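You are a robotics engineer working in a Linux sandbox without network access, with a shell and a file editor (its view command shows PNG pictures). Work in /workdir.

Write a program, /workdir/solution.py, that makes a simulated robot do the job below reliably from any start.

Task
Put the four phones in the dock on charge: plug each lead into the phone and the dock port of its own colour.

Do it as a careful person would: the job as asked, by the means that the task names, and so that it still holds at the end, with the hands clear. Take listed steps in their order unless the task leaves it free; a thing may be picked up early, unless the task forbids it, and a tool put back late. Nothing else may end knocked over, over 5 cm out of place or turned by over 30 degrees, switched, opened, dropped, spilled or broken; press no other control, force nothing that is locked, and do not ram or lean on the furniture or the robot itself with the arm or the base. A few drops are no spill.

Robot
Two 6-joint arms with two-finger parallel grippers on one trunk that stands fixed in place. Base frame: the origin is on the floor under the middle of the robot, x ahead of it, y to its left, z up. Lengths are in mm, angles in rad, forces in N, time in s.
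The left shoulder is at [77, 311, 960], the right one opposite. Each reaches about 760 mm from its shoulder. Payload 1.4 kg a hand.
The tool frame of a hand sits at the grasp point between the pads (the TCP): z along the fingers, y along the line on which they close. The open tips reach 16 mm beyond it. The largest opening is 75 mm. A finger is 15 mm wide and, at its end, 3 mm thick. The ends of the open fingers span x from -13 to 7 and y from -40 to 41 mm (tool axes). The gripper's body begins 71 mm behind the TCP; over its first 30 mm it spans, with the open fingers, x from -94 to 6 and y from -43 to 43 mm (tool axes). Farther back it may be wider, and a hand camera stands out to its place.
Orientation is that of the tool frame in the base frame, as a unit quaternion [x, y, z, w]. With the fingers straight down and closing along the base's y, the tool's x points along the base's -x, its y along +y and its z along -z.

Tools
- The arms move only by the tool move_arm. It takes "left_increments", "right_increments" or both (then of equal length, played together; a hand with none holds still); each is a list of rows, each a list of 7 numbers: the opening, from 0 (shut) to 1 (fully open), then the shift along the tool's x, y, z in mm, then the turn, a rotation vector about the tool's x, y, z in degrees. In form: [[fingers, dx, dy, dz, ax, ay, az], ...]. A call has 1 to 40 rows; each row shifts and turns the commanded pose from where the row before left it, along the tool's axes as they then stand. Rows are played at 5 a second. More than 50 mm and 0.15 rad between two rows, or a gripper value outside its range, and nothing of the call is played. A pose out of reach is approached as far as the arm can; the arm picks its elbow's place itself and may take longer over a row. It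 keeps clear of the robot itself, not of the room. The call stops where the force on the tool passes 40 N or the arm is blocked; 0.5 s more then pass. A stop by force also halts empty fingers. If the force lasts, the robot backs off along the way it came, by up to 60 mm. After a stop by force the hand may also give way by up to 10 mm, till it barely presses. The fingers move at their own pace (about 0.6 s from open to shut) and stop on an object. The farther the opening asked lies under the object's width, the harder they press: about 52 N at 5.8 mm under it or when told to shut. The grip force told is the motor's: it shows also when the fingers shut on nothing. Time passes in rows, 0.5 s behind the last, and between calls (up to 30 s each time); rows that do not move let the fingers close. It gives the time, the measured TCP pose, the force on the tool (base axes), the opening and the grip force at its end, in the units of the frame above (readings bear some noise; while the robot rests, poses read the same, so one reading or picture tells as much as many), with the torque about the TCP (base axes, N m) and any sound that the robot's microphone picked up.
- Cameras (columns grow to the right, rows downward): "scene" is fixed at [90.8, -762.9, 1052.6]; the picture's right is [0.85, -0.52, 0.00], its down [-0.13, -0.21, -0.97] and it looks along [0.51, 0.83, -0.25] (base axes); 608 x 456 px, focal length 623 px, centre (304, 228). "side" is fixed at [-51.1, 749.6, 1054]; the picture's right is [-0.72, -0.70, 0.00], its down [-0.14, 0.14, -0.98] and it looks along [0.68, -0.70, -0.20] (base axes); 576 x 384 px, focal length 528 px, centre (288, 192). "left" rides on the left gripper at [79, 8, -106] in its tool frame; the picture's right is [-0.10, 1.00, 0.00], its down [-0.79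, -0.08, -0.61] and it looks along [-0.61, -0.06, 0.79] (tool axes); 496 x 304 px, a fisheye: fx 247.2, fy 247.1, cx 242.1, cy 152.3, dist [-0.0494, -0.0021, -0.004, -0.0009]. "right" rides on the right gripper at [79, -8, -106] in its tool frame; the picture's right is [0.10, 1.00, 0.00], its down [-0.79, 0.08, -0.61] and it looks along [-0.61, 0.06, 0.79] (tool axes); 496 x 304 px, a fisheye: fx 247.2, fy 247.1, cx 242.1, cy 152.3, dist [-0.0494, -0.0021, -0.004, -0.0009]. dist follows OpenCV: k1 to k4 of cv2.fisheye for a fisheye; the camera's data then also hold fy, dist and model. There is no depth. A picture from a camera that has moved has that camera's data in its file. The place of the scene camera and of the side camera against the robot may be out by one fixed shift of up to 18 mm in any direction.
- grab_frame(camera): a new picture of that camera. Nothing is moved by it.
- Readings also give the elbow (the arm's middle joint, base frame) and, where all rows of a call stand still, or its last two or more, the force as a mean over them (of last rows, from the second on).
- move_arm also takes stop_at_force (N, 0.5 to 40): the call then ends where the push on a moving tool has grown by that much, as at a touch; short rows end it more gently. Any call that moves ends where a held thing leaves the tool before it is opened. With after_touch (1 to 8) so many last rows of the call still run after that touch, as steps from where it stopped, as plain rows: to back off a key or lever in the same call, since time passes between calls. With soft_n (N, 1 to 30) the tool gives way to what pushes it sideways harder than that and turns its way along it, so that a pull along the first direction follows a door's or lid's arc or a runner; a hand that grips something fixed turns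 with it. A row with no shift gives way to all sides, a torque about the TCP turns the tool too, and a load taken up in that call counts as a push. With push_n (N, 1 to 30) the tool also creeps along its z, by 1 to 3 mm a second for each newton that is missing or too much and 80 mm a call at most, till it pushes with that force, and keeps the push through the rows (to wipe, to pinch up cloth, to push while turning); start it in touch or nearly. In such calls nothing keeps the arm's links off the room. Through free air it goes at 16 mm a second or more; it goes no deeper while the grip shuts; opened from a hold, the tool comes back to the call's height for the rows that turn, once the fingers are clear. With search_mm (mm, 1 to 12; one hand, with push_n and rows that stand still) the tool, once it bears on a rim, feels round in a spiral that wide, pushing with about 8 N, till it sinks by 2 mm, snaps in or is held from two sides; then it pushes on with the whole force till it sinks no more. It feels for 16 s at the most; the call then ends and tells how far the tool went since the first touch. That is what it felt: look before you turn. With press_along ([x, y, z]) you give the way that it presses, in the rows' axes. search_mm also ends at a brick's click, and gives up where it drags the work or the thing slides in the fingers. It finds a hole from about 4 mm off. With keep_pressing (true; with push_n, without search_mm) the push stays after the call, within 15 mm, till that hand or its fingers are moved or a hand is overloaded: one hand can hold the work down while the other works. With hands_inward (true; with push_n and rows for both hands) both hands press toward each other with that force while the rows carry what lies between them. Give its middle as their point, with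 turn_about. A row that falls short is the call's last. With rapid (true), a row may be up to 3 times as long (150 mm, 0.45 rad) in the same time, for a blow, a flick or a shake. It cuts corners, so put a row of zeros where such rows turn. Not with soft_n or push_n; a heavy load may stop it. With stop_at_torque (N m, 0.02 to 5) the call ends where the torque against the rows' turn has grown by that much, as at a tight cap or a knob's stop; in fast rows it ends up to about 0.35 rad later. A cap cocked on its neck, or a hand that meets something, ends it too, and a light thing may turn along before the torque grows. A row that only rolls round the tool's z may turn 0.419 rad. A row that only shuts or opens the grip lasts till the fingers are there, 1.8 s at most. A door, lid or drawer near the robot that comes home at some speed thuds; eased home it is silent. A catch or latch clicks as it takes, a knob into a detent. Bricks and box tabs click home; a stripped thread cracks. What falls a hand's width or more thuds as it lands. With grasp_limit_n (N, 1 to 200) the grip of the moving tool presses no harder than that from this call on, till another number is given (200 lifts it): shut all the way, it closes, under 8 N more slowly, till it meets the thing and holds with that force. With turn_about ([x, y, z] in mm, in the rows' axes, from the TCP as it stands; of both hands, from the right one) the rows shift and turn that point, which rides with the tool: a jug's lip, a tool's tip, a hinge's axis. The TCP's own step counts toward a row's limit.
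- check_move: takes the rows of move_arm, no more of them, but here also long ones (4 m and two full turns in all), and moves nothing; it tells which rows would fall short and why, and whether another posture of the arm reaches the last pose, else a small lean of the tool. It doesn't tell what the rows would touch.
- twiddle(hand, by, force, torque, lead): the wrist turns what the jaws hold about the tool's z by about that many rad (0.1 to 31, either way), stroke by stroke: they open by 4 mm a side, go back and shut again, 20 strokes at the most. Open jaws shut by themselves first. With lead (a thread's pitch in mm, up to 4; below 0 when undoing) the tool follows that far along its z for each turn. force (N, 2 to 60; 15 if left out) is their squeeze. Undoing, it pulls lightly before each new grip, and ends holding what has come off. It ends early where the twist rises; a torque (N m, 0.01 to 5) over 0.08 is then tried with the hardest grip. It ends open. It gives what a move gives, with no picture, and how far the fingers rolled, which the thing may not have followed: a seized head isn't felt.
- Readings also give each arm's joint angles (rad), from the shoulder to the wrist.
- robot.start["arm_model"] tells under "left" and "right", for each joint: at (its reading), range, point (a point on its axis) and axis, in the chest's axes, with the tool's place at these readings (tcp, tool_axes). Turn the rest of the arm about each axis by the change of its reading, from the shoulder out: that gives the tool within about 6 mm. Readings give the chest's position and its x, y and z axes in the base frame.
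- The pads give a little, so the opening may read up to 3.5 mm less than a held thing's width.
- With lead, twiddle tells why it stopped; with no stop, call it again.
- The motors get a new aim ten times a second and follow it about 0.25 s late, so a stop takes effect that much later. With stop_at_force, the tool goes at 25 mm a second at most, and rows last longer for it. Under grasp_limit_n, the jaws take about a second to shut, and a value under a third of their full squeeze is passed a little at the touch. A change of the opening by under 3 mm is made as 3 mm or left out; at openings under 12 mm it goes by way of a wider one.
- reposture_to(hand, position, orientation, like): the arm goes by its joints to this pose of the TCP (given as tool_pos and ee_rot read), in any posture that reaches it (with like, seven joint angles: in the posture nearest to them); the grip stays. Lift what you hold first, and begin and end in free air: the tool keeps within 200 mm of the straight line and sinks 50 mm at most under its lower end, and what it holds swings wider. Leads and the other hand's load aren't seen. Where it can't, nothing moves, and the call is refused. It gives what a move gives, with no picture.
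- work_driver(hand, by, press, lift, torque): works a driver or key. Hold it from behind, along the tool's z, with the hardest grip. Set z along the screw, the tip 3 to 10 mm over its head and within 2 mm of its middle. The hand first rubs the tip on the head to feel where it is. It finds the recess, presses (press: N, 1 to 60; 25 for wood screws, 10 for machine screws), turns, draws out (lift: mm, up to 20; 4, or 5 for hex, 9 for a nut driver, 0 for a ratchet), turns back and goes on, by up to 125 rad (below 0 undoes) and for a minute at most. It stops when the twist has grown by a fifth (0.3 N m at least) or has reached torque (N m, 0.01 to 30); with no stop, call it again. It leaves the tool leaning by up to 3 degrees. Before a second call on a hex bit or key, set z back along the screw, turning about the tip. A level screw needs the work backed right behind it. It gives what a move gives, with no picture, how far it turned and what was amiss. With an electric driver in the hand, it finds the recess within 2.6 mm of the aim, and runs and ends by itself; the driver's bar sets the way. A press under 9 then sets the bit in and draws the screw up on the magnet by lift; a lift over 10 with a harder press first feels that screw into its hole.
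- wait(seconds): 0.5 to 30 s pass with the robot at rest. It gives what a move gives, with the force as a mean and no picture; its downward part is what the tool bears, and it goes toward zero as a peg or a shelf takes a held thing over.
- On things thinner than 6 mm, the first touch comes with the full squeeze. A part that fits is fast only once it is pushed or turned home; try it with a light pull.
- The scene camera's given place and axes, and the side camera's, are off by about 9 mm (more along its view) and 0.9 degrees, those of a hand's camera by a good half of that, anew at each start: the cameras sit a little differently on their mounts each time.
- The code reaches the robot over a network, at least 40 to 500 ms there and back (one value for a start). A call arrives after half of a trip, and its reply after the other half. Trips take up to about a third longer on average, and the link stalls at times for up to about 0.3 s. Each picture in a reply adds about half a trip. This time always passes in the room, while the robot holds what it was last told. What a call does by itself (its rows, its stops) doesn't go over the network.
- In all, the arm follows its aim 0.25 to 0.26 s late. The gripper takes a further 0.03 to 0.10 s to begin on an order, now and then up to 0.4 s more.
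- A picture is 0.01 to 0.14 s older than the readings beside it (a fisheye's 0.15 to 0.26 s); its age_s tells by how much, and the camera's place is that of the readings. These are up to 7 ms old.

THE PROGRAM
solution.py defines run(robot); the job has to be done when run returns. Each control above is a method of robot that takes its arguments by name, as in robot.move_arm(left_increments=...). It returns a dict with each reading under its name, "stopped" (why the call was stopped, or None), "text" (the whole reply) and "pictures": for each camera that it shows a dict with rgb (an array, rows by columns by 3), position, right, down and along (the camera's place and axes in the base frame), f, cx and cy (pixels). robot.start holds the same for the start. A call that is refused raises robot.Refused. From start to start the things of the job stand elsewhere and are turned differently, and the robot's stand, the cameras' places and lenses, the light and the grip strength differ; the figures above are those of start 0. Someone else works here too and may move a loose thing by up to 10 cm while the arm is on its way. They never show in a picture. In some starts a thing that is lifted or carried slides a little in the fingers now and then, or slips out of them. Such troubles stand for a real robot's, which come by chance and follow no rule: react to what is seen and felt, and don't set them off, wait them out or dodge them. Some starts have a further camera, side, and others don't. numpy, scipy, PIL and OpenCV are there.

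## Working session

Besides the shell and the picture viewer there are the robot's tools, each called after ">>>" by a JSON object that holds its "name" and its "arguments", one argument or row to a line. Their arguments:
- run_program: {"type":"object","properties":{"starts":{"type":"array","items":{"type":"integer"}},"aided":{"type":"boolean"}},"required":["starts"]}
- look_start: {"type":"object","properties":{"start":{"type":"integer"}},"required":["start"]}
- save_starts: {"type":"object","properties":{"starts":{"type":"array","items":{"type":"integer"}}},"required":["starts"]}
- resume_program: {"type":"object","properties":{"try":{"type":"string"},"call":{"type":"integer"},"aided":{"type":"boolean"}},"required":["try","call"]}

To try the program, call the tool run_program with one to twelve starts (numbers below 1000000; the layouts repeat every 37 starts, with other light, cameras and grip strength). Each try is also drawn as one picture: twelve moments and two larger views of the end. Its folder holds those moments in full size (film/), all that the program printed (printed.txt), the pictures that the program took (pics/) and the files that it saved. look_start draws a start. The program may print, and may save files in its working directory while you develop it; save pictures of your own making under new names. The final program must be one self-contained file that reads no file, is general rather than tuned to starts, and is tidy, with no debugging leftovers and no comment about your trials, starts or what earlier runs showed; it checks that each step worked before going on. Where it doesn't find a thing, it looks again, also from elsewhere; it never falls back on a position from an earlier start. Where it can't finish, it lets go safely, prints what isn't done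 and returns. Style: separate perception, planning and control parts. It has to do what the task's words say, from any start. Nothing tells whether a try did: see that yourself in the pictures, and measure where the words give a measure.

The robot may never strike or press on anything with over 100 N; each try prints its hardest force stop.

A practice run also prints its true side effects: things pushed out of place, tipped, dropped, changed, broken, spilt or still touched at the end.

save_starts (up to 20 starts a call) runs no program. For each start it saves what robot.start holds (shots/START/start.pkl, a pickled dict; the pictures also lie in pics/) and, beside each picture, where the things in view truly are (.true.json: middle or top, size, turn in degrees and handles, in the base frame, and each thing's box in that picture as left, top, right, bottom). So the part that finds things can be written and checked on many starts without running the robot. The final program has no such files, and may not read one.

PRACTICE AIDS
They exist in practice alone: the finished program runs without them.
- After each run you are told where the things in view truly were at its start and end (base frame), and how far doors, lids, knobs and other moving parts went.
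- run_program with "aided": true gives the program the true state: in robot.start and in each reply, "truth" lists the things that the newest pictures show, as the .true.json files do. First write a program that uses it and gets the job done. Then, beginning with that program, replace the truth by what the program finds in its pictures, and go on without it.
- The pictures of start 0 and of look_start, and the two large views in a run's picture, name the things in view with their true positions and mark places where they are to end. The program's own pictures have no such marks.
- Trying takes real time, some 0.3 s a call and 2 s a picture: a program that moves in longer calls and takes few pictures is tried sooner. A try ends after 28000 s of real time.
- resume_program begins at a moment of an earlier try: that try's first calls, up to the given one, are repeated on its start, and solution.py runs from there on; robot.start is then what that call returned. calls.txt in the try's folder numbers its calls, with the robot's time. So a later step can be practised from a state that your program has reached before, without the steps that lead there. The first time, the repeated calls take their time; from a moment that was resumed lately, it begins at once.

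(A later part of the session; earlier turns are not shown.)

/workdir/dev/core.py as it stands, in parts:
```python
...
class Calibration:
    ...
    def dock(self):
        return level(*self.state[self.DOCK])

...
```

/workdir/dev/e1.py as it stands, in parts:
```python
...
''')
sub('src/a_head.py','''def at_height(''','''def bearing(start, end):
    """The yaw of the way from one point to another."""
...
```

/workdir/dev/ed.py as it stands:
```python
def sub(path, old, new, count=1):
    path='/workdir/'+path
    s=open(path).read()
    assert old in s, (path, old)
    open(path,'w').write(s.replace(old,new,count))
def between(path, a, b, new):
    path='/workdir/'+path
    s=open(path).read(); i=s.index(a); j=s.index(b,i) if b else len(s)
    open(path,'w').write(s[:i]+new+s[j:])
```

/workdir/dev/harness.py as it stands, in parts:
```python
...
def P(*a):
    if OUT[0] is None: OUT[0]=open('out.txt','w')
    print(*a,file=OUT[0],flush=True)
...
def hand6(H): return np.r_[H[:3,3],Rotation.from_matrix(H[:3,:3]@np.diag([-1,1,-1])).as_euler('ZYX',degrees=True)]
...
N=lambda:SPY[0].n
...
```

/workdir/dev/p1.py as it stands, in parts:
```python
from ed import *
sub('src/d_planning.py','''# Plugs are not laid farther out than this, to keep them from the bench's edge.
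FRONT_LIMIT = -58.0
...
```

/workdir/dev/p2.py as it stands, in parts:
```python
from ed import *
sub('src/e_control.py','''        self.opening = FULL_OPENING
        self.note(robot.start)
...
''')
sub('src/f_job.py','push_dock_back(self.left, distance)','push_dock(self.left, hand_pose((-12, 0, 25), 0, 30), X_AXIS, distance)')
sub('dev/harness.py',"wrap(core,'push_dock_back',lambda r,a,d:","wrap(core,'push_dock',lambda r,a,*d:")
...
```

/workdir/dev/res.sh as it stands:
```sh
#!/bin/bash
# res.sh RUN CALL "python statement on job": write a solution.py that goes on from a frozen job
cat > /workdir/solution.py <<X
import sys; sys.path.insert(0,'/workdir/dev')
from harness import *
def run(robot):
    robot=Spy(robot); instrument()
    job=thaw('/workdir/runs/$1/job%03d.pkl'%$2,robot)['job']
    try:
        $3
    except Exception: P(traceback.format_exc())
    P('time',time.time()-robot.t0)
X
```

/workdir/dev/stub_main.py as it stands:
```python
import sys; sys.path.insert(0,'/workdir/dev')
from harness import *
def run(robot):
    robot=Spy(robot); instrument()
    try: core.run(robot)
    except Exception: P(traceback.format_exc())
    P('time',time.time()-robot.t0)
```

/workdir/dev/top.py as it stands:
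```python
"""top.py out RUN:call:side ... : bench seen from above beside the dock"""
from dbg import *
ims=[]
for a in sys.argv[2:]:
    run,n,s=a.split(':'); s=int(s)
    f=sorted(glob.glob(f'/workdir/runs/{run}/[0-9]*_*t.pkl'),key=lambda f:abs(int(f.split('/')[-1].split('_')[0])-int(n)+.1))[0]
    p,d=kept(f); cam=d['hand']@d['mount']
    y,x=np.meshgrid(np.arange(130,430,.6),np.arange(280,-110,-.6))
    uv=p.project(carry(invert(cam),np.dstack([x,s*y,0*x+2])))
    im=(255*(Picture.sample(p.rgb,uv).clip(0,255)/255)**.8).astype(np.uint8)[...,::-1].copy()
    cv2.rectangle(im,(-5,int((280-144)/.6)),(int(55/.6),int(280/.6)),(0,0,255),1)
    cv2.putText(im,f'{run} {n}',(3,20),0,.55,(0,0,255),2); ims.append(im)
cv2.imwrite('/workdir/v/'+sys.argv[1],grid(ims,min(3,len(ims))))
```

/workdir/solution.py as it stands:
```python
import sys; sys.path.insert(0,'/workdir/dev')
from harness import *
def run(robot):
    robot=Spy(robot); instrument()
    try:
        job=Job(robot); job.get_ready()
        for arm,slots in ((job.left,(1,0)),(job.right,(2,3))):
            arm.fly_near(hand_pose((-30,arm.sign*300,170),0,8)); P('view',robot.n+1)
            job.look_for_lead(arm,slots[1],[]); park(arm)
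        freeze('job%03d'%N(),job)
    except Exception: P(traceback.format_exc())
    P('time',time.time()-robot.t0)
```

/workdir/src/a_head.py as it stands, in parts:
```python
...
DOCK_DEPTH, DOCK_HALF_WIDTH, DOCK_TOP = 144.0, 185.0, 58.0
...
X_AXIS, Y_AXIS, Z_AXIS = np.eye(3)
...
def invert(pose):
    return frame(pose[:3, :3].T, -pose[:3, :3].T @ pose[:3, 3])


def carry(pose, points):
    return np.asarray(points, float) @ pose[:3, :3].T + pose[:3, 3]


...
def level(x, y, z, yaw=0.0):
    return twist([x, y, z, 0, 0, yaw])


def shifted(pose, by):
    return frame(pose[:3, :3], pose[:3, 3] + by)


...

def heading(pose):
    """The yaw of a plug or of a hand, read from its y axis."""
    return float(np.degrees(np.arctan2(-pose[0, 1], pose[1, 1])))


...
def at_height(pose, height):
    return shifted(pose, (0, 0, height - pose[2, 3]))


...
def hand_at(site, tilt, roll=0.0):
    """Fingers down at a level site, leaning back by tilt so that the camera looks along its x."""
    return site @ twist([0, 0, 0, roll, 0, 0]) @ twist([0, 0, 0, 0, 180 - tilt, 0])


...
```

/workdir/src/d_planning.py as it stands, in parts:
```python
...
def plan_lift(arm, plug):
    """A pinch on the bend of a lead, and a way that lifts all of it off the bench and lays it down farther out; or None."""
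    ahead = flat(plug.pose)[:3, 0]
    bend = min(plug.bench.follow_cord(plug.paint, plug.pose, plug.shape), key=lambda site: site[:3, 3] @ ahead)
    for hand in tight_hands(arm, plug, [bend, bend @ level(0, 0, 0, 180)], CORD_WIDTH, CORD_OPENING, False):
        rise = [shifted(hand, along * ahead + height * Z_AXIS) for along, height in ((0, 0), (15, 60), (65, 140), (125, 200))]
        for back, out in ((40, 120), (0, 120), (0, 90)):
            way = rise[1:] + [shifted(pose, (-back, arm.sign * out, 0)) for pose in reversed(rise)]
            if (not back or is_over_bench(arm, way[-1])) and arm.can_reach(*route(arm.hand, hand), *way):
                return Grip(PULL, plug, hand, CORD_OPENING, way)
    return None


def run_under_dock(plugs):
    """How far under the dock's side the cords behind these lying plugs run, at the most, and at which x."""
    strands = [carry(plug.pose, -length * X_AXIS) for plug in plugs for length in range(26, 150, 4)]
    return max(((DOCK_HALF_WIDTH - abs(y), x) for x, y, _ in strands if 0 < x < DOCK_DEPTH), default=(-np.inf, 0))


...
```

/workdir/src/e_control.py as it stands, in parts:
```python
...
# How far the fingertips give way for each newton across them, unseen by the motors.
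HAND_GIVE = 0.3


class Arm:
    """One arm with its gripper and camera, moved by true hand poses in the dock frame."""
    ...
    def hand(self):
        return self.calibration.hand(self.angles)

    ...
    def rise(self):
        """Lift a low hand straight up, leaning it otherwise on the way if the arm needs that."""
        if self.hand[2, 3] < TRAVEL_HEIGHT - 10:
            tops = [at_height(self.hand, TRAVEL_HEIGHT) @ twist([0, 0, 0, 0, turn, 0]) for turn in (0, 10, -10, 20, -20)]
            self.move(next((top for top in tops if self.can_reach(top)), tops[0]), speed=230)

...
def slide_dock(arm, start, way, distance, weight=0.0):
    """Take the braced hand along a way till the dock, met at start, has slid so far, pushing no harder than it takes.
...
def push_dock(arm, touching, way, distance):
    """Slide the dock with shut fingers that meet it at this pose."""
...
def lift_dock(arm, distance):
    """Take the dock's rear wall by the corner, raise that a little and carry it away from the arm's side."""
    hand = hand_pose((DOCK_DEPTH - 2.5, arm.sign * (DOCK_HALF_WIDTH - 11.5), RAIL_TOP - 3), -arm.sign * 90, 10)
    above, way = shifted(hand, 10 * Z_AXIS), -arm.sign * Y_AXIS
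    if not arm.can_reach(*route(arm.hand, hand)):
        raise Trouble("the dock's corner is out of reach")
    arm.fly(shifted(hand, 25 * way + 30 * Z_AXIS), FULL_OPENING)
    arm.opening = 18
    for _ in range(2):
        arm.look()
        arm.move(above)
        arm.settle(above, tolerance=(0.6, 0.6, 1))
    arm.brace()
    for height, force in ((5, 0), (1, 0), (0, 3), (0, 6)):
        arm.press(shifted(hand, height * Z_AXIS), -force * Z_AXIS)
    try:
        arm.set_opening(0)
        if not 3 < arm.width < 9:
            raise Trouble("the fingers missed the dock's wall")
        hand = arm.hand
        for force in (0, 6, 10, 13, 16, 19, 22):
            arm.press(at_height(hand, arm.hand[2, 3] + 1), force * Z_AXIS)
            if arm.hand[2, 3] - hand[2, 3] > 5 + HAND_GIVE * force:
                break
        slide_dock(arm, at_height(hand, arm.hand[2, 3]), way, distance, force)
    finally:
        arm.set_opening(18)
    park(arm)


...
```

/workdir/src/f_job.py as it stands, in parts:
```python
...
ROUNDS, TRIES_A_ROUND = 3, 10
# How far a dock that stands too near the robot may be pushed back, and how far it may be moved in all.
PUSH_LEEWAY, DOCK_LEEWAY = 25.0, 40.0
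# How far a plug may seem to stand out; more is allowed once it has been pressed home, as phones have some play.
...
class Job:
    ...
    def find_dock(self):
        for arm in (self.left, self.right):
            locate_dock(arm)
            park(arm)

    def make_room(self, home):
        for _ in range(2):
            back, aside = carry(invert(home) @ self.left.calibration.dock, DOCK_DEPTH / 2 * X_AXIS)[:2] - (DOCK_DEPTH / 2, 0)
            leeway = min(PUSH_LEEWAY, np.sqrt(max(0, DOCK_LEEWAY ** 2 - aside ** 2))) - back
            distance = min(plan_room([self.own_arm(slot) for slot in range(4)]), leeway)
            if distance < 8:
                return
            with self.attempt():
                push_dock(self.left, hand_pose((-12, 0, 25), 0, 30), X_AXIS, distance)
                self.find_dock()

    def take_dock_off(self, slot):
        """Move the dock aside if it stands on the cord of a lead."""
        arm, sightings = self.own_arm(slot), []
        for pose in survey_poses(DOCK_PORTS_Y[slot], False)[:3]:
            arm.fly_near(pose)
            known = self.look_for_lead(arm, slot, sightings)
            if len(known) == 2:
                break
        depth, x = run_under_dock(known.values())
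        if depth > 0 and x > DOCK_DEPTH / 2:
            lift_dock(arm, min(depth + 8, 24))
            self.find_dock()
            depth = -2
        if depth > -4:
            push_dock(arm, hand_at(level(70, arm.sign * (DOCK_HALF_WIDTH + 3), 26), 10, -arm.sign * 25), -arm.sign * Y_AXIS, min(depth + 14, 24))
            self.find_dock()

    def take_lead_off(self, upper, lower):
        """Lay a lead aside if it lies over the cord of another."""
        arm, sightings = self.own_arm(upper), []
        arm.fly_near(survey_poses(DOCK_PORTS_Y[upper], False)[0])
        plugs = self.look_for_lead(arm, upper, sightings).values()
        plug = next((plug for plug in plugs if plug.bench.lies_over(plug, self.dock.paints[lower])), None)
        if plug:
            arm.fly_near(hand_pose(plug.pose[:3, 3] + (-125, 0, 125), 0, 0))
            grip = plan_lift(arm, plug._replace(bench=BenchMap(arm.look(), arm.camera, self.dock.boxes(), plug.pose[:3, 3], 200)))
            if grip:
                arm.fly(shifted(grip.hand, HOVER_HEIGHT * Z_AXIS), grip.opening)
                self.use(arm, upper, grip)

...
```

View /workdir/v/a.png

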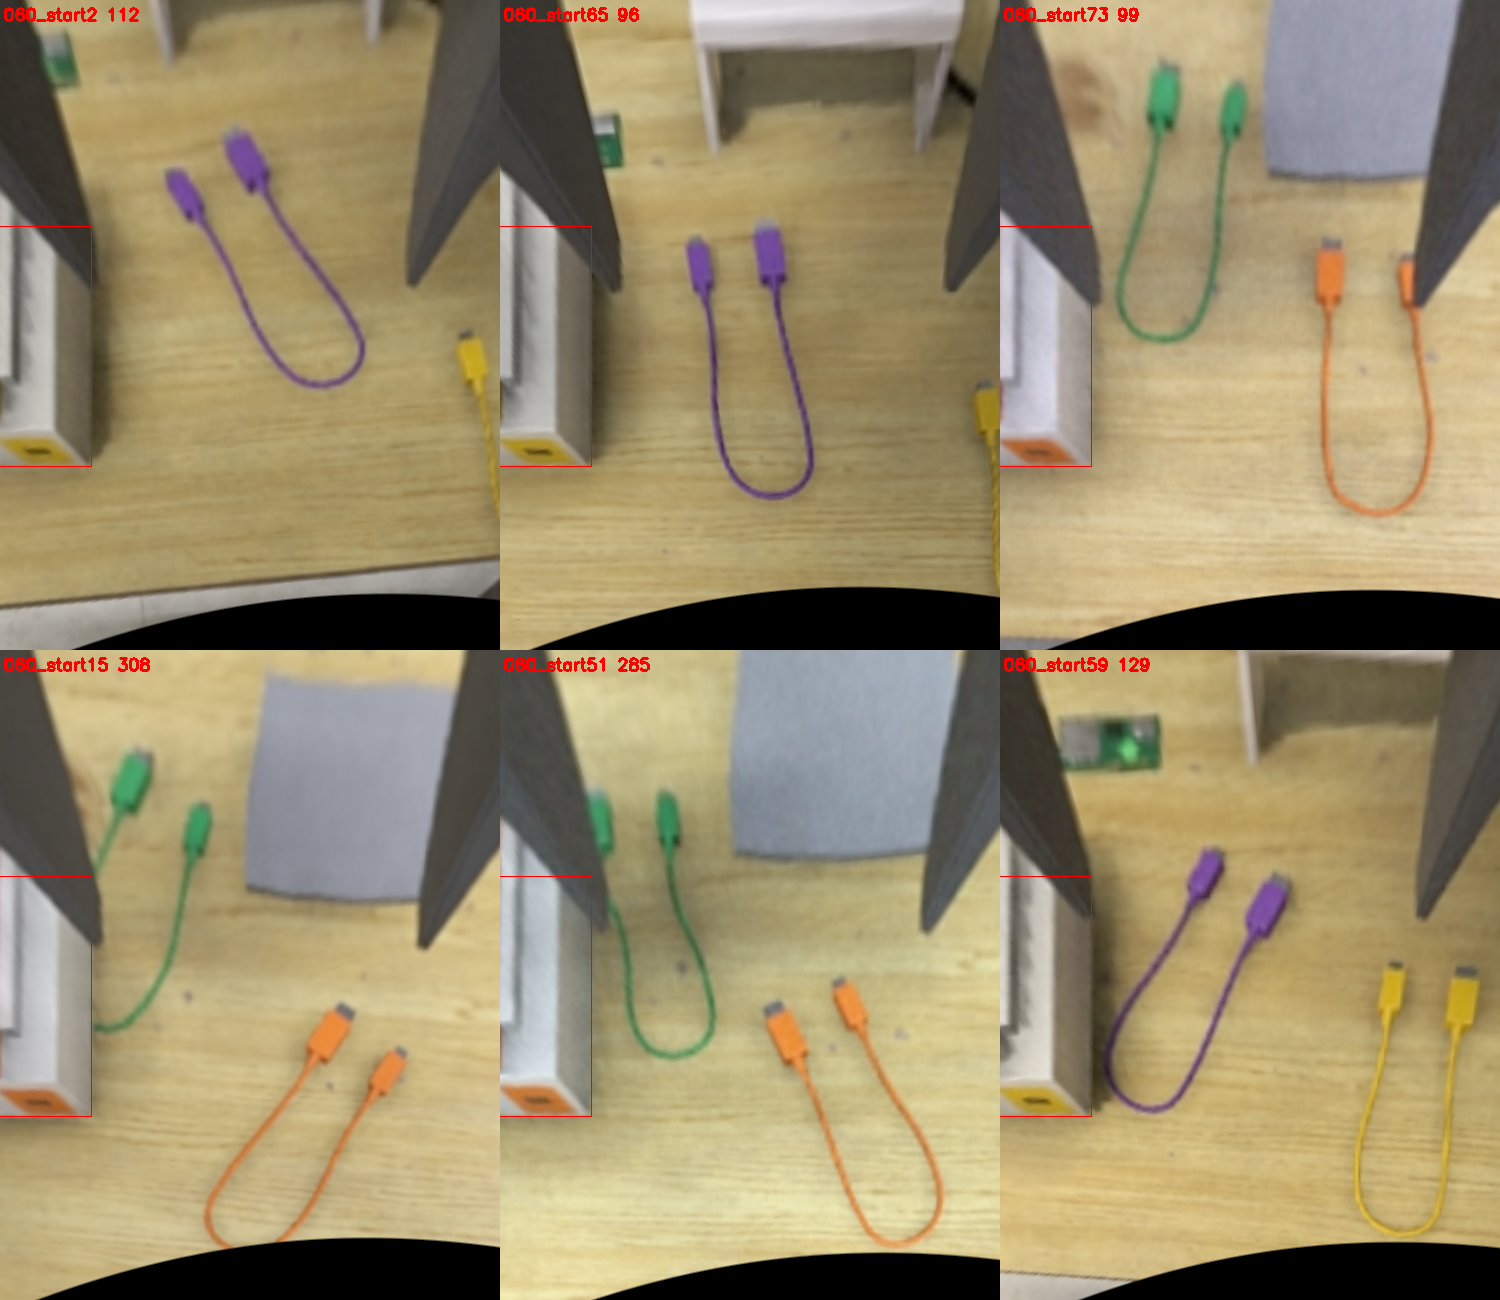

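```bash
cd /workdir; ls runs/060_start15/job*; cat dev/x17.py; grep -n "look" runs/060_start15/out.txt | sed -n 1,30p | cut -c1-150; sed -n 60,92p runs/060_start15/calls.txt | cut -c1-160; grep -v look runs/052_start15/out.txt | cut -c1-200 | head -40
```

```text
runs/060_start15/job042.pkl
runs/060_start15/job050.pkl
runs/060_start15/job310.pkl
from harness import *
def verbose():
    press=Arm.press
    def press2(a,hand,force,point=(0,0,0)):
        q0=a.angles.copy(); goal=a.calibration.angles(hand,a.angles)[0]
        press(a,hand,force,point)
        r=a.robot.last; rep=np.array(r[a.side+'_joint angles'])[Chain.JOINTS]
        aim=a.chain.inverse(a.command,a.angles)[0]
        J=a.chain.forward(a.angles)[1]
        felt=J.T@np.r_[a.force,1000*np.array(r[a.side+'_ft_torque'])+np.cross(a.read[:3,:3]@-TIP_CORNER,a.force)]
        with np.printoptions(precision=1):
            P('PRESS',a.side,N(),'F',force,'felt',a.force,'\n   goal-q0',1000*(goal-q0),'q-q0',1000*(a.angles-q0),'rep-q',1000*(rep-a.angles),'lag',1000*a.braced[1],
              '\n   K(aim-q-lag)',Chain.STIFFNESS*(aim-a.angles-a.braced[1])/1000,'felt tq',-felt/1000,'q',a.angles)
    Arm.press=press2
def brief():
    press=Arm.press
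    def press2(a,hand,force,point=(0,0,0)):
        press(a,hand,force,point); a.robot.grab_frame(camera='scene'); t=a.robot.T['charging dock']
        P(N(),'F',force,'felt',a.force,'hand',hand6(a.hand),t['centre'][:2],t['yaw'])
    Arm.press=press2
1:     look 11 left [-29.  87. 159.   0.  -3.   2.] [ -2.4 -12.6  -8.2  -2.4   1.7  -0.3] (285, 0.88)
3:     look 31 right [-23. -92. 161.  -1.  -3.  -1.] [ -7.7   6.  -10.6   1.5   2.2   0.9] (292, 0.91)
14:     look 99 left [-25.  86. 153.   1.  -3.   2.] [ -5.  -12.9  -2.3  -2.5   2.1  -1.3] (272, 0.85)
16:     look 119 right [-21. -94. 162.  -1.  -2.  -1.] [-9.6  4.8 -9.8  1.3  2.8  1.4] (263, 0.84)
19:     look 160 left [-27.  91. 158.  -0.  -3.   2.] [-2.8 -8.2 -7.4 -2.   1.8 -0. ] (268, 0.84)
21:     look 180 right [-25. -93. 161.  -1.  -3.  -1.] [-6.9  5.6 -9.9  1.6  2.   1.1] (271, 0.83)
39:     look 253 left [-30.  86. 157.   0.  -3.   2.] [ -1.9 -13.   -7.1  -2.7   1.8  -0.6] (248, 0.77)
41:     look 273 right [-19. -95. 153.  -0.  -2.  -1.] [-12.1   3.6  -2.3   0.7   2.6   0.4] (249, 0.8)
60 76.7 s move_arm
61 77.7 s move_arm
62 78.7 s move_arm
63 78.8 s grab_frame
64 80.6 s move_arm
65 81.8 s move_arm
66 83.0 s move_arm
67 84.2 s move_arm
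68 85.4 s move_arm
69 86.8 s move_arm
70 88.3 s move_arm
71 89.7 s move_arm
72 90.9 s move_arm
73 92.1 s move_arm
74 93.3 s move_arm
75 94.5 s move_arm
76 96.0 s move_arm
77 97.2 s move_arm
78 98.4 s move_arm
79 99.8 s move_arm
80 101.0 s move_arm
81 102.5 s move_arm
82 103.7 s move_arm
83 105.1 s move_arm
84 106.3 s move_arm
85 109.1 s move_arm
86 110.5 s move_arm
87 110.6 s check_move
88 112.5 s move_arm
89 112.5 s check_move
90 117.8 s move_arm
91 117.9 s check_move
92 121.3 s move_arm
(68, 0.85) [ 2.3 -2.1 -1.   1.1 -0.1 -0.1]
(41, 0.85) [-2.   0.5 -0.4  0.2  0.2 -0.2]
50 above [ 141.6 -173.2   61.2   90.   -10.    -0.2] [-2.6 -1.  -0.6] 17.6 [[414.0, -75.0, 772.0], [414.0, 170.0, 771.0], [479.0, -146.0, 722.0]]
53 56 0 [ 142.1 -173.    57.7   90.   -10.    -0.2] [-0.4  0.2  0.2] 17.6 [[414.0, -75.0, 772.0], [414.0, 170.0, 771.0], [479.0, -146.0, 722.0]]
56 52 0 [ 142.1 -173.    53.6   90.   -10.    -0.2] [-0.2  0.5  0.2] 17.6 [[414.0, -75.0, 772.0], [414.0, 170.0, 771.0], [479.0, -146.0, 722.0]]
59 51 3 [ 141.8 -172.9   52.3   90.1   -9.9    0.1] [-0.7 -0.4  4.1] 17.6 [[414.0, -75.0, 772.0], [414.0, 170.0, 771.0], [479.0, -146.0, 722.0]]
62 51 6 [ 141.4 -173.    51.9   90.   -10.1    0.2] [-3.  -1.1  8.9] 17.6 [[414.0, -75.0, 772.0], [414.0, 170.0, 771.0], [479.0, -146.0, 722.0]]
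66 shut [ 141.4 -172.4   52.3   89.9  -10.     0.4] [0.4 0.6 9.6] 5.8 [[413.0, -75.0, 772.0], [414.0, 170.0, 771.0], [479.0, -146.0, 722.0]]
70 up 0 [ 141.9 -172.2   54.1   89.9  -10.     0.4] [2.5 2.3 0.9] 5.8 [[413.0, -75.0, 772.0], [414.0, 170.0, 771.0], [479.0, -146.0, 722.0]]
73 up 6 [ 142.5 -172.2   55.4   89.9   -9.9    0.4] [ 1.3  1.1 -9. ] 5.8 [[413.0, -75.0, 772.0], [414.0, 170.0, 771.0], [479.0, -146.0, 722.0]]
76 up 10 [ 143.  -172.7   56.5   89.9   -9.8    0.2] [ -9.5  -5.1 -12.6] 5.8 [[413.0, -75.0, 772.0], [414.0, 170.0, 771.0], [479.0, -146.0, 722.0]]
79 up 13 [ 145.  -171.3   58.9   90.4  -10.    -0.3] [  9.6   3.6 -15.8] 5.8 [[415.0, -75.0, 772.0], [414.0, 170.0, 771.0], [480.0, -146.0, 722.0]]
82 up 16 [ 146.7 -171.4   61.5   90.7  -10.    -0.7] [  3.7   2.8 -17.9] 5.8 [[416.0, -75.0, 773.0], [414.0, 170.0, 771.0], [480.0, -146.0, 722.0]]
85 up 19 [ 148.1 -170.7   66.4   90.8   -9.7   -0.9] [ -1.6   0.8 -18.2] 5.8 [[417.0, -74.0, 777.0], [414.0, 170.0, 771.0], [480.0, -146.0, 722.0]]
88 side 4 [ 152.  -162.8   72.1   91.9  -10.8   -2. ] [  5.2  -0.7 -16.4] 5.8 [[421.0, -72.0, 780.0], [414.0, 170.0, 771.0], [480.0, -146.0, 722.0]]
91 side 4 [ 154.6 -159.4   75.3   92.5   -9.9   -2.5] [ -2.6  -9.1 -14.4] 5.8 [[424.0, -71.0, 783.0], [411.0, 174.0, 777.0], [480.0, -146.0, 722.0]]
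94 side 4 [ 156.3 -158.4   74.9   93.    -8.9   -3.3] [  3.6  -6.1 -12.6] 5.8 [[426.0, -71.0, 782.0], [411.0, 174.0, 778.0], [480.0, -146.0, 722.0]]
97 side 6 [ 160.1 -156.1   75.2   93.6   -9.1   -3.9] [ -0.7  -9.4 -13.8] 5.8 [[429.0, -70.0, 781.0], [411.0, 175.0, 778.0], [480.0, -146.0, 722.0]]
100 side 6 [ 160.4 -154.9   75.9   93.8   -8.9   -4.1] [  1.4  -9.4 -12.9] 5.8 [[430.0, -69.0, 782.0], [411.0, 175.0, 778.0], [480.0, -146.0, 722.0]]
103 side 8 [ 163.8 -151.9   77.    94.4   -9.1   -4.6] [ -2.7 -12.8 -13.8] 5.8 [[433.0, -68.0, 782.0], [411.0, 176.0, 779.0], [480.0, -146.0, 722.0]]
106 side 8 [ 165.5 -150.3   77.2   94.5   -9.    -4.9] [  3.1 -10.8 -12.9] 5.9 [[435.0, -68.0, 782.0], [410.0, 176.0, 779.0], [480.0, -146.0, 722.0]]
109 side 10 [ 166.  -137.5   76.2   95.4  -10.9   -5.4] [  3.4  -8.1 -15.1] 5.9 [[434.0, -55.0, 779.0], [407.0, 188.0, 779.0], [480.0, -146.0, 722.0]]
112 down [ 150.9 -150.    57.    91.9   -7.9   -1.5] [ 6.2 -1.7 -8.2] 5.8 [[421.0, -59.0, 772.0], [411.0, 185.0, 772.0], [480.0, -146.0, 722.0]]
   121 plugs green [('slim', array([ 221., -248.,    3.,   -5.]), 0.75, 316)]
121 end [  95.8 -303.5  119.5   -0.5   -3.9    0.7] [ 0.3  0.8 -1.3] 74.5 [[417.0, -59.0, 772.0], [412.0, 186.0, 771.0], [480.0, -146.0, 722.0]]
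time 48.24342346191406
```

```bash
cd /workdir/dev; cat > ed_tmp.py <<'X'
from ed import *
sub('src/e_control.py','''        slide_dock(arm, at_height(hand, arm.hand[2, 3]), way, distance, force)
''','''        slide_dock(arm, at_height(hand, arm.hand[2, 3]), way, distance + PINCH_GIVE, force)
''')
sub('src/e_control.py','''HAND_GIVE = 0.3
''','''HAND_GIVE = 0.3
# How far a hand that carries the dock by its wall goes before the dock follows.
PINCH_GIVE = 10.0
''')
between('src/f_job.py','''        depth, x = run_under_dock(known.values())''','    def take_lead_off','''        depth, x = run_under_dock(known.values())
        if depth > 0 and x > DOCK_DEPTH / 2:
            home = arm.calibration.dock
            for _ in range(3):
                distance = CORNER_CARRY + arm.sign * moved(home, arm.calibration.dock, (x, arm.sign * DOCK_HALF_WIDTH, 0))[1]
                if distance > 5:
                    lift_dock(arm, distance)
                    self.find_dock()
        elif depth > -4:
            push_dock(arm, hand_at(level(70, arm.sign * (DOCK_HALF_WIDTH + 3), 26), 10, -arm.sign * 25), -arm.sign * Y_AXIS, SIDE_PUSH)
            self.find_dock()

''')
sub('src/f_job.py','''            back, aside = carry(invert(home) @ self.left.calibration.dock, DOCK_DEPTH / 2 * X_AXIS)[:2] - (DOCK_DEPTH / 2, 0)
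            leeway = min(PUSH_LEEWAY,''','''            back, aside, _ = moved(home, self.left.calibration.dock, DOCK_DEPTH / 2 * X_AXIS)
            leeway = min(BACK_PUSH,''')
sub('src/f_job.py','''# How far a dock that stands too near the robot may be pushed back, and how far it may be moved in all.
PUSH_LEEWAY, DOCK_LEEWAY = 25.0, 40.0''','''# How far the dock is moved: back from the robot, off a cord under its side, off one under its rear corner, and in all.
BACK_PUSH, SIDE_PUSH, CORNER_CARRY, DOCK_LEEWAY = 25.0, 22.0, 28.0, 40.0''')
sub('src/a_head.py','''def heading(pose):''','''def moved(before, after, point):
    """How a point of a thing has shifted from one pose of the thing to another, along its former axes."""
    return carry(invert(before) @ after, point) - point


def heading(pose):''')
sub('src/d_planning.py','''            way = rise[1:] + [shifted(pose, (-back, arm.sign * out, 0)) for pose in reversed(rise)]''','''            step = (-back, arm.sign * out, 0) @ arm.calibration.dock[:3, :3]
            way = rise[1:] + [shifted(pose, step) for pose in reversed(rise)]''')
X
python ed_tmp.py; bash build.sh; cat >> x17.py <<'X'
def phones():
    press=Arm.press
    def press2(a,hand,force,point=(0,0,0)):
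        press(a,hand,force,point); a.robot.grab_frame(camera='scene'); T=a.robot.T
        P(N(),'F',np.array(force),'felt',a.force,'hand',hand6(a.hand)[:4],a.width,*[T[k]['centre'] for k in('orange phone','yellow phone')])
    Arm.press=press2
X
bash res.sh 060_start15 50 "import x17; x17.phones(); job.take_dock_off(2); job.right.fly_near(hand_pose((60,-330,130),0,5)); P('view',N()+1); job.right.look()"
```

```text
(no output)
```

>>> {"name": "resume_program", "arguments": {
  "try": "060_start15",
  "call": 50,
  "aided": true
}}

```text
start 15: the program ran to its end; ended at 282 s after 207 calls; force stops 0; side effects: none; picture: runs/061_start15/film.png
truly, at the start (base frame, mm): yellow lead middle [374.0, 391.0, 722.0]; wide yellow plug middle [443.0, 445.0, 724.0], turned -66.0 degrees; slim yellow plug middle [461.0, 407.0, 724.0], turned -66.0 degrees; purple lead middle [339.0, 300.0, 722.0]; wide purple plug middle [419.0, 336.0, 724.0], turned -80.0 degrees; slim purple plug middle [427.0, 295.0, 724.0], turned -80.0 degrees; green lead middle [479.0, -146.0, 722.0]; wide green plug middle [567.0, -138.0, 724.0], turned -99.0 degrees; slim green plug middle [561.0, -180.0, 724.0], turned -99.0 degrees; orange lead middle [358.0, -246.0, 722.0]; wide orange plug middle [443.0, -269.0, 724.0], turned -119.0 degrees; slim orange plug middle [422.0, -306.0, 724.0], turned -119.0 degrees; yellow phone middle [414.0, 170.0, 771.0], turned -90.0 degrees; purple phone middle [414.0, 88.0, 771.0], turned -90.0 degrees; orange phone middle [414.0, -75.0, 772.0], turned -90.0 degrees; green phone middle [414.0, 6.0, 772.0], turned -90.0 degrees
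truly, at the end (base frame, mm): yellow lead middle [374.0, 391.0, 722.0]; wide yellow plug middle [443.0, 445.0, 724.0], turned -66.0 degrees; slim yellow plug middle [461.0, 407.0, 724.0], turned -66.0 degrees; purple lead middle [339.0, 300.0, 722.0]; wide purple plug middle [419.0, 336.0, 724.0], turned -80.0 degrees; slim purple plug middle [427.0, 295.0, 724.0], turned -80.0 degrees; green lead middle [479.0, -146.0, 722.0]; wide green plug middle [567.0, -139.0, 724.0], turned -98.0 degrees; slim green plug middle [561.0, -180.0, 724.0], turned -99.0 degrees; orange lead middle [358.0, -246.0, 722.0]; wide orange plug middle [443.0, -269.0, 724.0], turned -119.0 degrees; slim orange plug middle [422.0, -306.0, 724.0], turned -119.0 degrees; yellow phone middle [410.0, 196.0, 771.0], turned -86.0 degrees; microfibre cloth middle [596.0, -277.0, 723.0], its own corners [[665.0, -344.0, 723.0], [661.0, -214.0, 725.0], [531.0, -213.0, 723.0], [535.0, -342.0, 723.0]], 100% lying open; orange phone middle [417.0, -48.0, 771.0], turned -86.0 degrees; curing lamp key middle [595.0, 340.0, 784.0], slid to -0.0 (shut 0.0, open 2.0)
truly, parts that move: curing lamp key slides from 0 (shut) to 2 (open) mm: -0 at the start, -0 to -0 on the way, -0 at the end
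```

```bash
cd /workdir; d=$(ls runs | tail -1); echo $d; grep -v "look\|located\|frozen\|check" runs/$d/out.txt | cut -c1-190
```

```text
061_start15
   53 plugs green [('wide', array([ 235., -188.,    4.,   -6.]), 0.79, 396), ('slim', array([ 229., -229.,    4.,   -4.]), 0.69, 384)]
53 under dock [11.6 90.2]
66 F [0. 0. 0.] felt [-3.7 -1.2  0. ] hand [ 142.3 -173.3   57.1   89.9] 17.6 [414.0, -75.0, 772.0] [414.0, 170.0, 771.0]
68 F [0. 0. 0.] felt [-0.5 -0.6  1.1] hand [ 142.1 -172.5   53.    89.9] 17.6 [414.0, -75.0, 772.0] [414.0, 170.0, 771.0]
70 F [-0. -0. -3.] felt [-1.8 -2.   5.5] hand [ 141.7 -172.6   52.3   89.9] 17.6 [414.0, -75.0, 772.0] [414.0, 170.0, 771.0]
72 F [-0. -0. -6.] felt [-2.5 -0.7  7.5] hand [ 141.6 -173.    51.7   89.9] 17.6 [414.0, -75.0, 772.0] [414.0, 170.0, 771.0]
75 F [0. 0. 0.] felt [-2.8  0.2 -0.2] hand [ 141.7 -173.4   53.3   89.8] 5.8 [412.0, -75.0, 772.0] [414.0, 170.0, 771.0]
77 F [0. 0. 6.] felt [ 3.4  1.4 -8.8] hand [ 142.9 -173.7   55.1   89.6] 5.8 [412.0, -75.0, 772.0] [414.0, 170.0, 771.0]
79 F [ 0.  0. 10.] felt [  5.6   2.9 -12.5] hand [ 143.3 -173.8   56.3   89.8] 5.8 [412.0, -75.0, 772.0] [414.0, 170.0, 771.0]
81 F [ 0.  0. 13.] felt [  5.3   1.7 -17.3] hand [ 143.4 -173.6   57.7   89.8] 5.8 [412.0, -75.0, 772.0] [414.0, 170.0, 771.0]
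83 F [ 0.  0. 16.] felt [  2.2   0.9 -17.3] hand [ 145.5 -173.    60.3   90.2] 5.8 [414.0, -75.0, 773.0] [414.0, 170.0, 771.0]
85 F [ 0.  0. 19.] felt [  1.2   1.2 -17.4] hand [ 147.4 -171.8   65.8   90.5] 5.8 [415.0, -74.0, 776.0] [414.0, 170.0, 771.0]
87 F [ 0.  2. 19.] felt [ -1.7  -1.5 -17.8] hand [ 148.8 -166.3   69.8   91.3] 5.8 [418.0, -73.0, 779.0] [414.0, 170.0, 771.0]
89 F [ 0.  1. 19.] felt [ -5.7  -4.2 -15. ] hand [ 150.3 -164.1   73.3   91.8] 5.8 [419.0, -72.0, 782.0] [411.0, 173.0, 777.0]
91 F [ 0.  1. 19.] felt [ -3.3  -5.4 -14.8] hand [ 150.9 -163.7   73.5   91.8] 5.8 [420.0, -72.0, 782.0] [411.0, 173.0, 777.0]
93 F [ 0.  3. 19.] felt [ -2.9  -5.8 -14.5] hand [ 152.6 -162.    73.7   92.3] 5.8 [422.0, -71.0, 782.0] [411.0, 173.0, 777.0]
95 F [ 0.  3. 19.] felt [ -4.2  -6.9 -14. ] hand [ 153.7 -160.9   74.7   92.3] 5.8 [422.0, -71.0, 783.0] [411.0, 174.0, 777.0]
97 F [ 0.  5. 19.] felt [  2.2  -7.4 -15. ] hand [ 156.3 -159.    73.7   92.8] 5.8 [425.0, -71.0, 781.0] [411.0, 174.0, 777.0]
99 F [ 0.  5. 19.] felt [ -1.6  -9.7 -13.6] hand [ 157.1 -157.8   75.2   93. ] 5.8 [426.0, -70.0, 783.0] [411.0, 175.0, 778.0]
101 F [ 0.  7. 19.] felt [  7.1  -8.1 -14.4] hand [ 159.6 -155.8   74.1   93.5] 5.8 [428.0, -70.0, 780.0] [411.0, 175.0, 778.0]
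103 F [ 0.  7. 19.] felt [  1.1 -10.8 -13.9] hand [ 161.6 -154.1   76.    93.9] 5.8 [430.0, -69.0, 782.0] [411.0, 175.0, 779.0]
105 F [ 0.  7. 19.] felt [ -1.8 -12.2 -14.1] hand [ 162.7 -153.3   76.7   94. ] 5.8 [431.0, -68.0, 783.0] [411.0, 176.0, 779.0]
107 F [ 0.  9. 19.] felt [  5.2  -8.5 -12.4] hand [ 164.5 -147.6   75.8   94.5] 5.9 [433.0, -64.0, 779.0] [409.0, 180.0, 779.0]
109 F [ 0.  8. 19.] felt [ -1.5 -13.5 -13.5] hand [ 166.5 -145.3   77.9   94.7] 6.0 [435.0, -63.0, 782.0] [409.0, 181.0, 780.0]
111 F [ 0.  8. 19.] felt [  0.4 -13.3 -13.2] hand [ 167.6 -143.9   77.3   94.7] 6.0 [436.0, -62.0, 781.0] [409.0, 181.0, 780.0]
113 F [ 0. 10. 19.] felt [  1.1  -8.4 -15.6] hand [ 167.2 -131.6   75.5   95. ] 6.1 [434.0, -50.0, 779.0] [406.0, 193.0, 779.0]
119 lifted dock 28 [420.0, 68.0, 749.0]
169 F [0. 0. 0.] felt [-0.2  0.8  1.6] hand [ 141.5 -173.    57.5   89.8] 17.9 [412.0, -54.0, 772.0] [411.0, 190.0, 771.0]
171 F [0. 0. 0.] felt [ 0.  -0.3 -0.3] hand [ 140.7 -173.6   53.    89.8] 17.9 [412.0, -54.0, 772.0] [411.0, 190.0, 771.0]
173 F [-0. -0. -3.] felt [-3.3 -2.1  3.8] hand [ 140.6 -173.1   51.3   89.8] 17.9 [412.0, -54.0, 772.0] [411.0, 190.0, 771.0]
175 F [-0. -0. -6.] felt [-0.1  0.9  7.2] hand [ 139.8 -172.4   50.5   89.9] 17.9 [412.0, -54.0, 771.0] [411.0, 190.0, 771.0]
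178 F [0. 0. 0.] felt [3.3 0.5 1.7] hand [ 142.7 -171.6   52.1   90.1] 5.8 [412.0, -54.0, 772.0] [411.0, 190.0, 771.0]
180 F [0. 0. 6.] felt [ 0.  -0.3 -6.8] hand [ 143.3 -172.    53.7   90.2] 5.8 [412.0, -54.0, 772.0] [411.0, 190.0, 771.0]
182 F [ 0.  0. 10.] felt [  5.1   2.9 -11.1] hand [ 143.8 -172.2   55.5   90.1] 5.8 [411.0, -54.0, 772.0] [410.0, 190.0, 772.0]
184 F [ 0.  0. 13.] felt [  4.7   1.6 -14.9] hand [ 144.3 -171.7   57.6   90.4] 5.8 [412.0, -54.0, 772.0] [410.0, 190.0, 772.0]
186 F [ 0.  0. 16.] felt [  5.4   1.9 -17. ] hand [ 145.2 -172.7   60.5   90.1] 5.8 [412.0, -54.0, 773.0] [409.0, 190.0, 773.0]
188 F [ 0.  2. 16.] felt [  5.5   0.6 -15.8] hand [ 147.1 -168.3   63.5   91. ] 5.8 [414.0, -53.0, 774.0] [408.0, 191.0, 775.0]
190 F [ 0.  1. 16.] felt [ -4.   -4.7 -15.4] hand [ 148.8 -166.7   66.    91.3] 5.8 [416.0, -53.0, 776.0] [408.0, 192.0, 776.0]
192 F [ 0.  1. 16.] felt [ -3.3  -3.6 -15.1] hand [ 149.  -166.6   65.8   91.5] 5.8 [416.0, -53.0, 775.0] [407.0, 191.0, 776.0]
194 F [ 0.  3. 16.] felt [ -0.5  -4.7 -15. ] hand [ 150.3 -165.    65.7   91.8] 5.8 [417.0, -52.0, 775.0] [408.0, 192.0, 776.0]
196 F [ 0.  3. 16.] felt [ -3.2  -6.2 -14.1] hand [ 150.9 -164.3   65.9   91.8] 5.8 [418.0, -52.0, 775.0] [408.0, 192.0, 776.0]
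198 F [ 0.  5. 16.] felt [  3.4  -6.2 -13.8] hand [ 153.6 -162.    66.3   92.4] 5.8 [420.0, -52.0, 775.0] [408.0, 192.0, 776.0]
200 F [ 0.  5. 16.] felt [  6.1  -4.8 -12.9] hand [ 155.  -160.9   67.1   92.6] 5.8 [422.0, -51.0, 775.0] [408.0, 193.0, 776.0]
202 F [ 0.  7. 16.] felt [ -0.1 -10.3 -14.1] hand [ 157.8 -158.4   67.5   93. ] 5.8 [424.0, -50.0, 775.0] [408.0, 193.0, 776.0]
204 F [ 0.  7. 16.] felt [ 14.7  -3.2 -14.1] hand [ 159.8 -156.9   68.8   93.2] 5.8 [427.0, -50.0, 775.0] [408.0, 194.0, 776.0]
206 F [ 0.  9. 16.] felt [ -1.  -13.4 -14.2] hand [ 162.3 -154.2   69.5   93.8] 5.8 [429.0, -49.0, 776.0] [408.0, 195.0, 777.0]
208 F [ 0.  9. 16.] felt [  6.6  -7.8 -12.5] hand [ 164.  -149.5   70.    94.1] 5.8 [430.0, -44.0, 776.0] [407.0, 199.0, 777.0]
214 lifted dock 8 [423.0, 75.0, 748.0]
view 257
time 125.11331486701965
```

```bash
cd /workdir/dev; python top.py a.png 061_start15:257:-1; python -c "
import cv2; im=cv2.imread('/workdir/v/a.png'); cv2.imwrite('/workdir/v/a.png',im[:500,:330])"; cp stub_main.py ../solution.py
```

```text
(no output)
```

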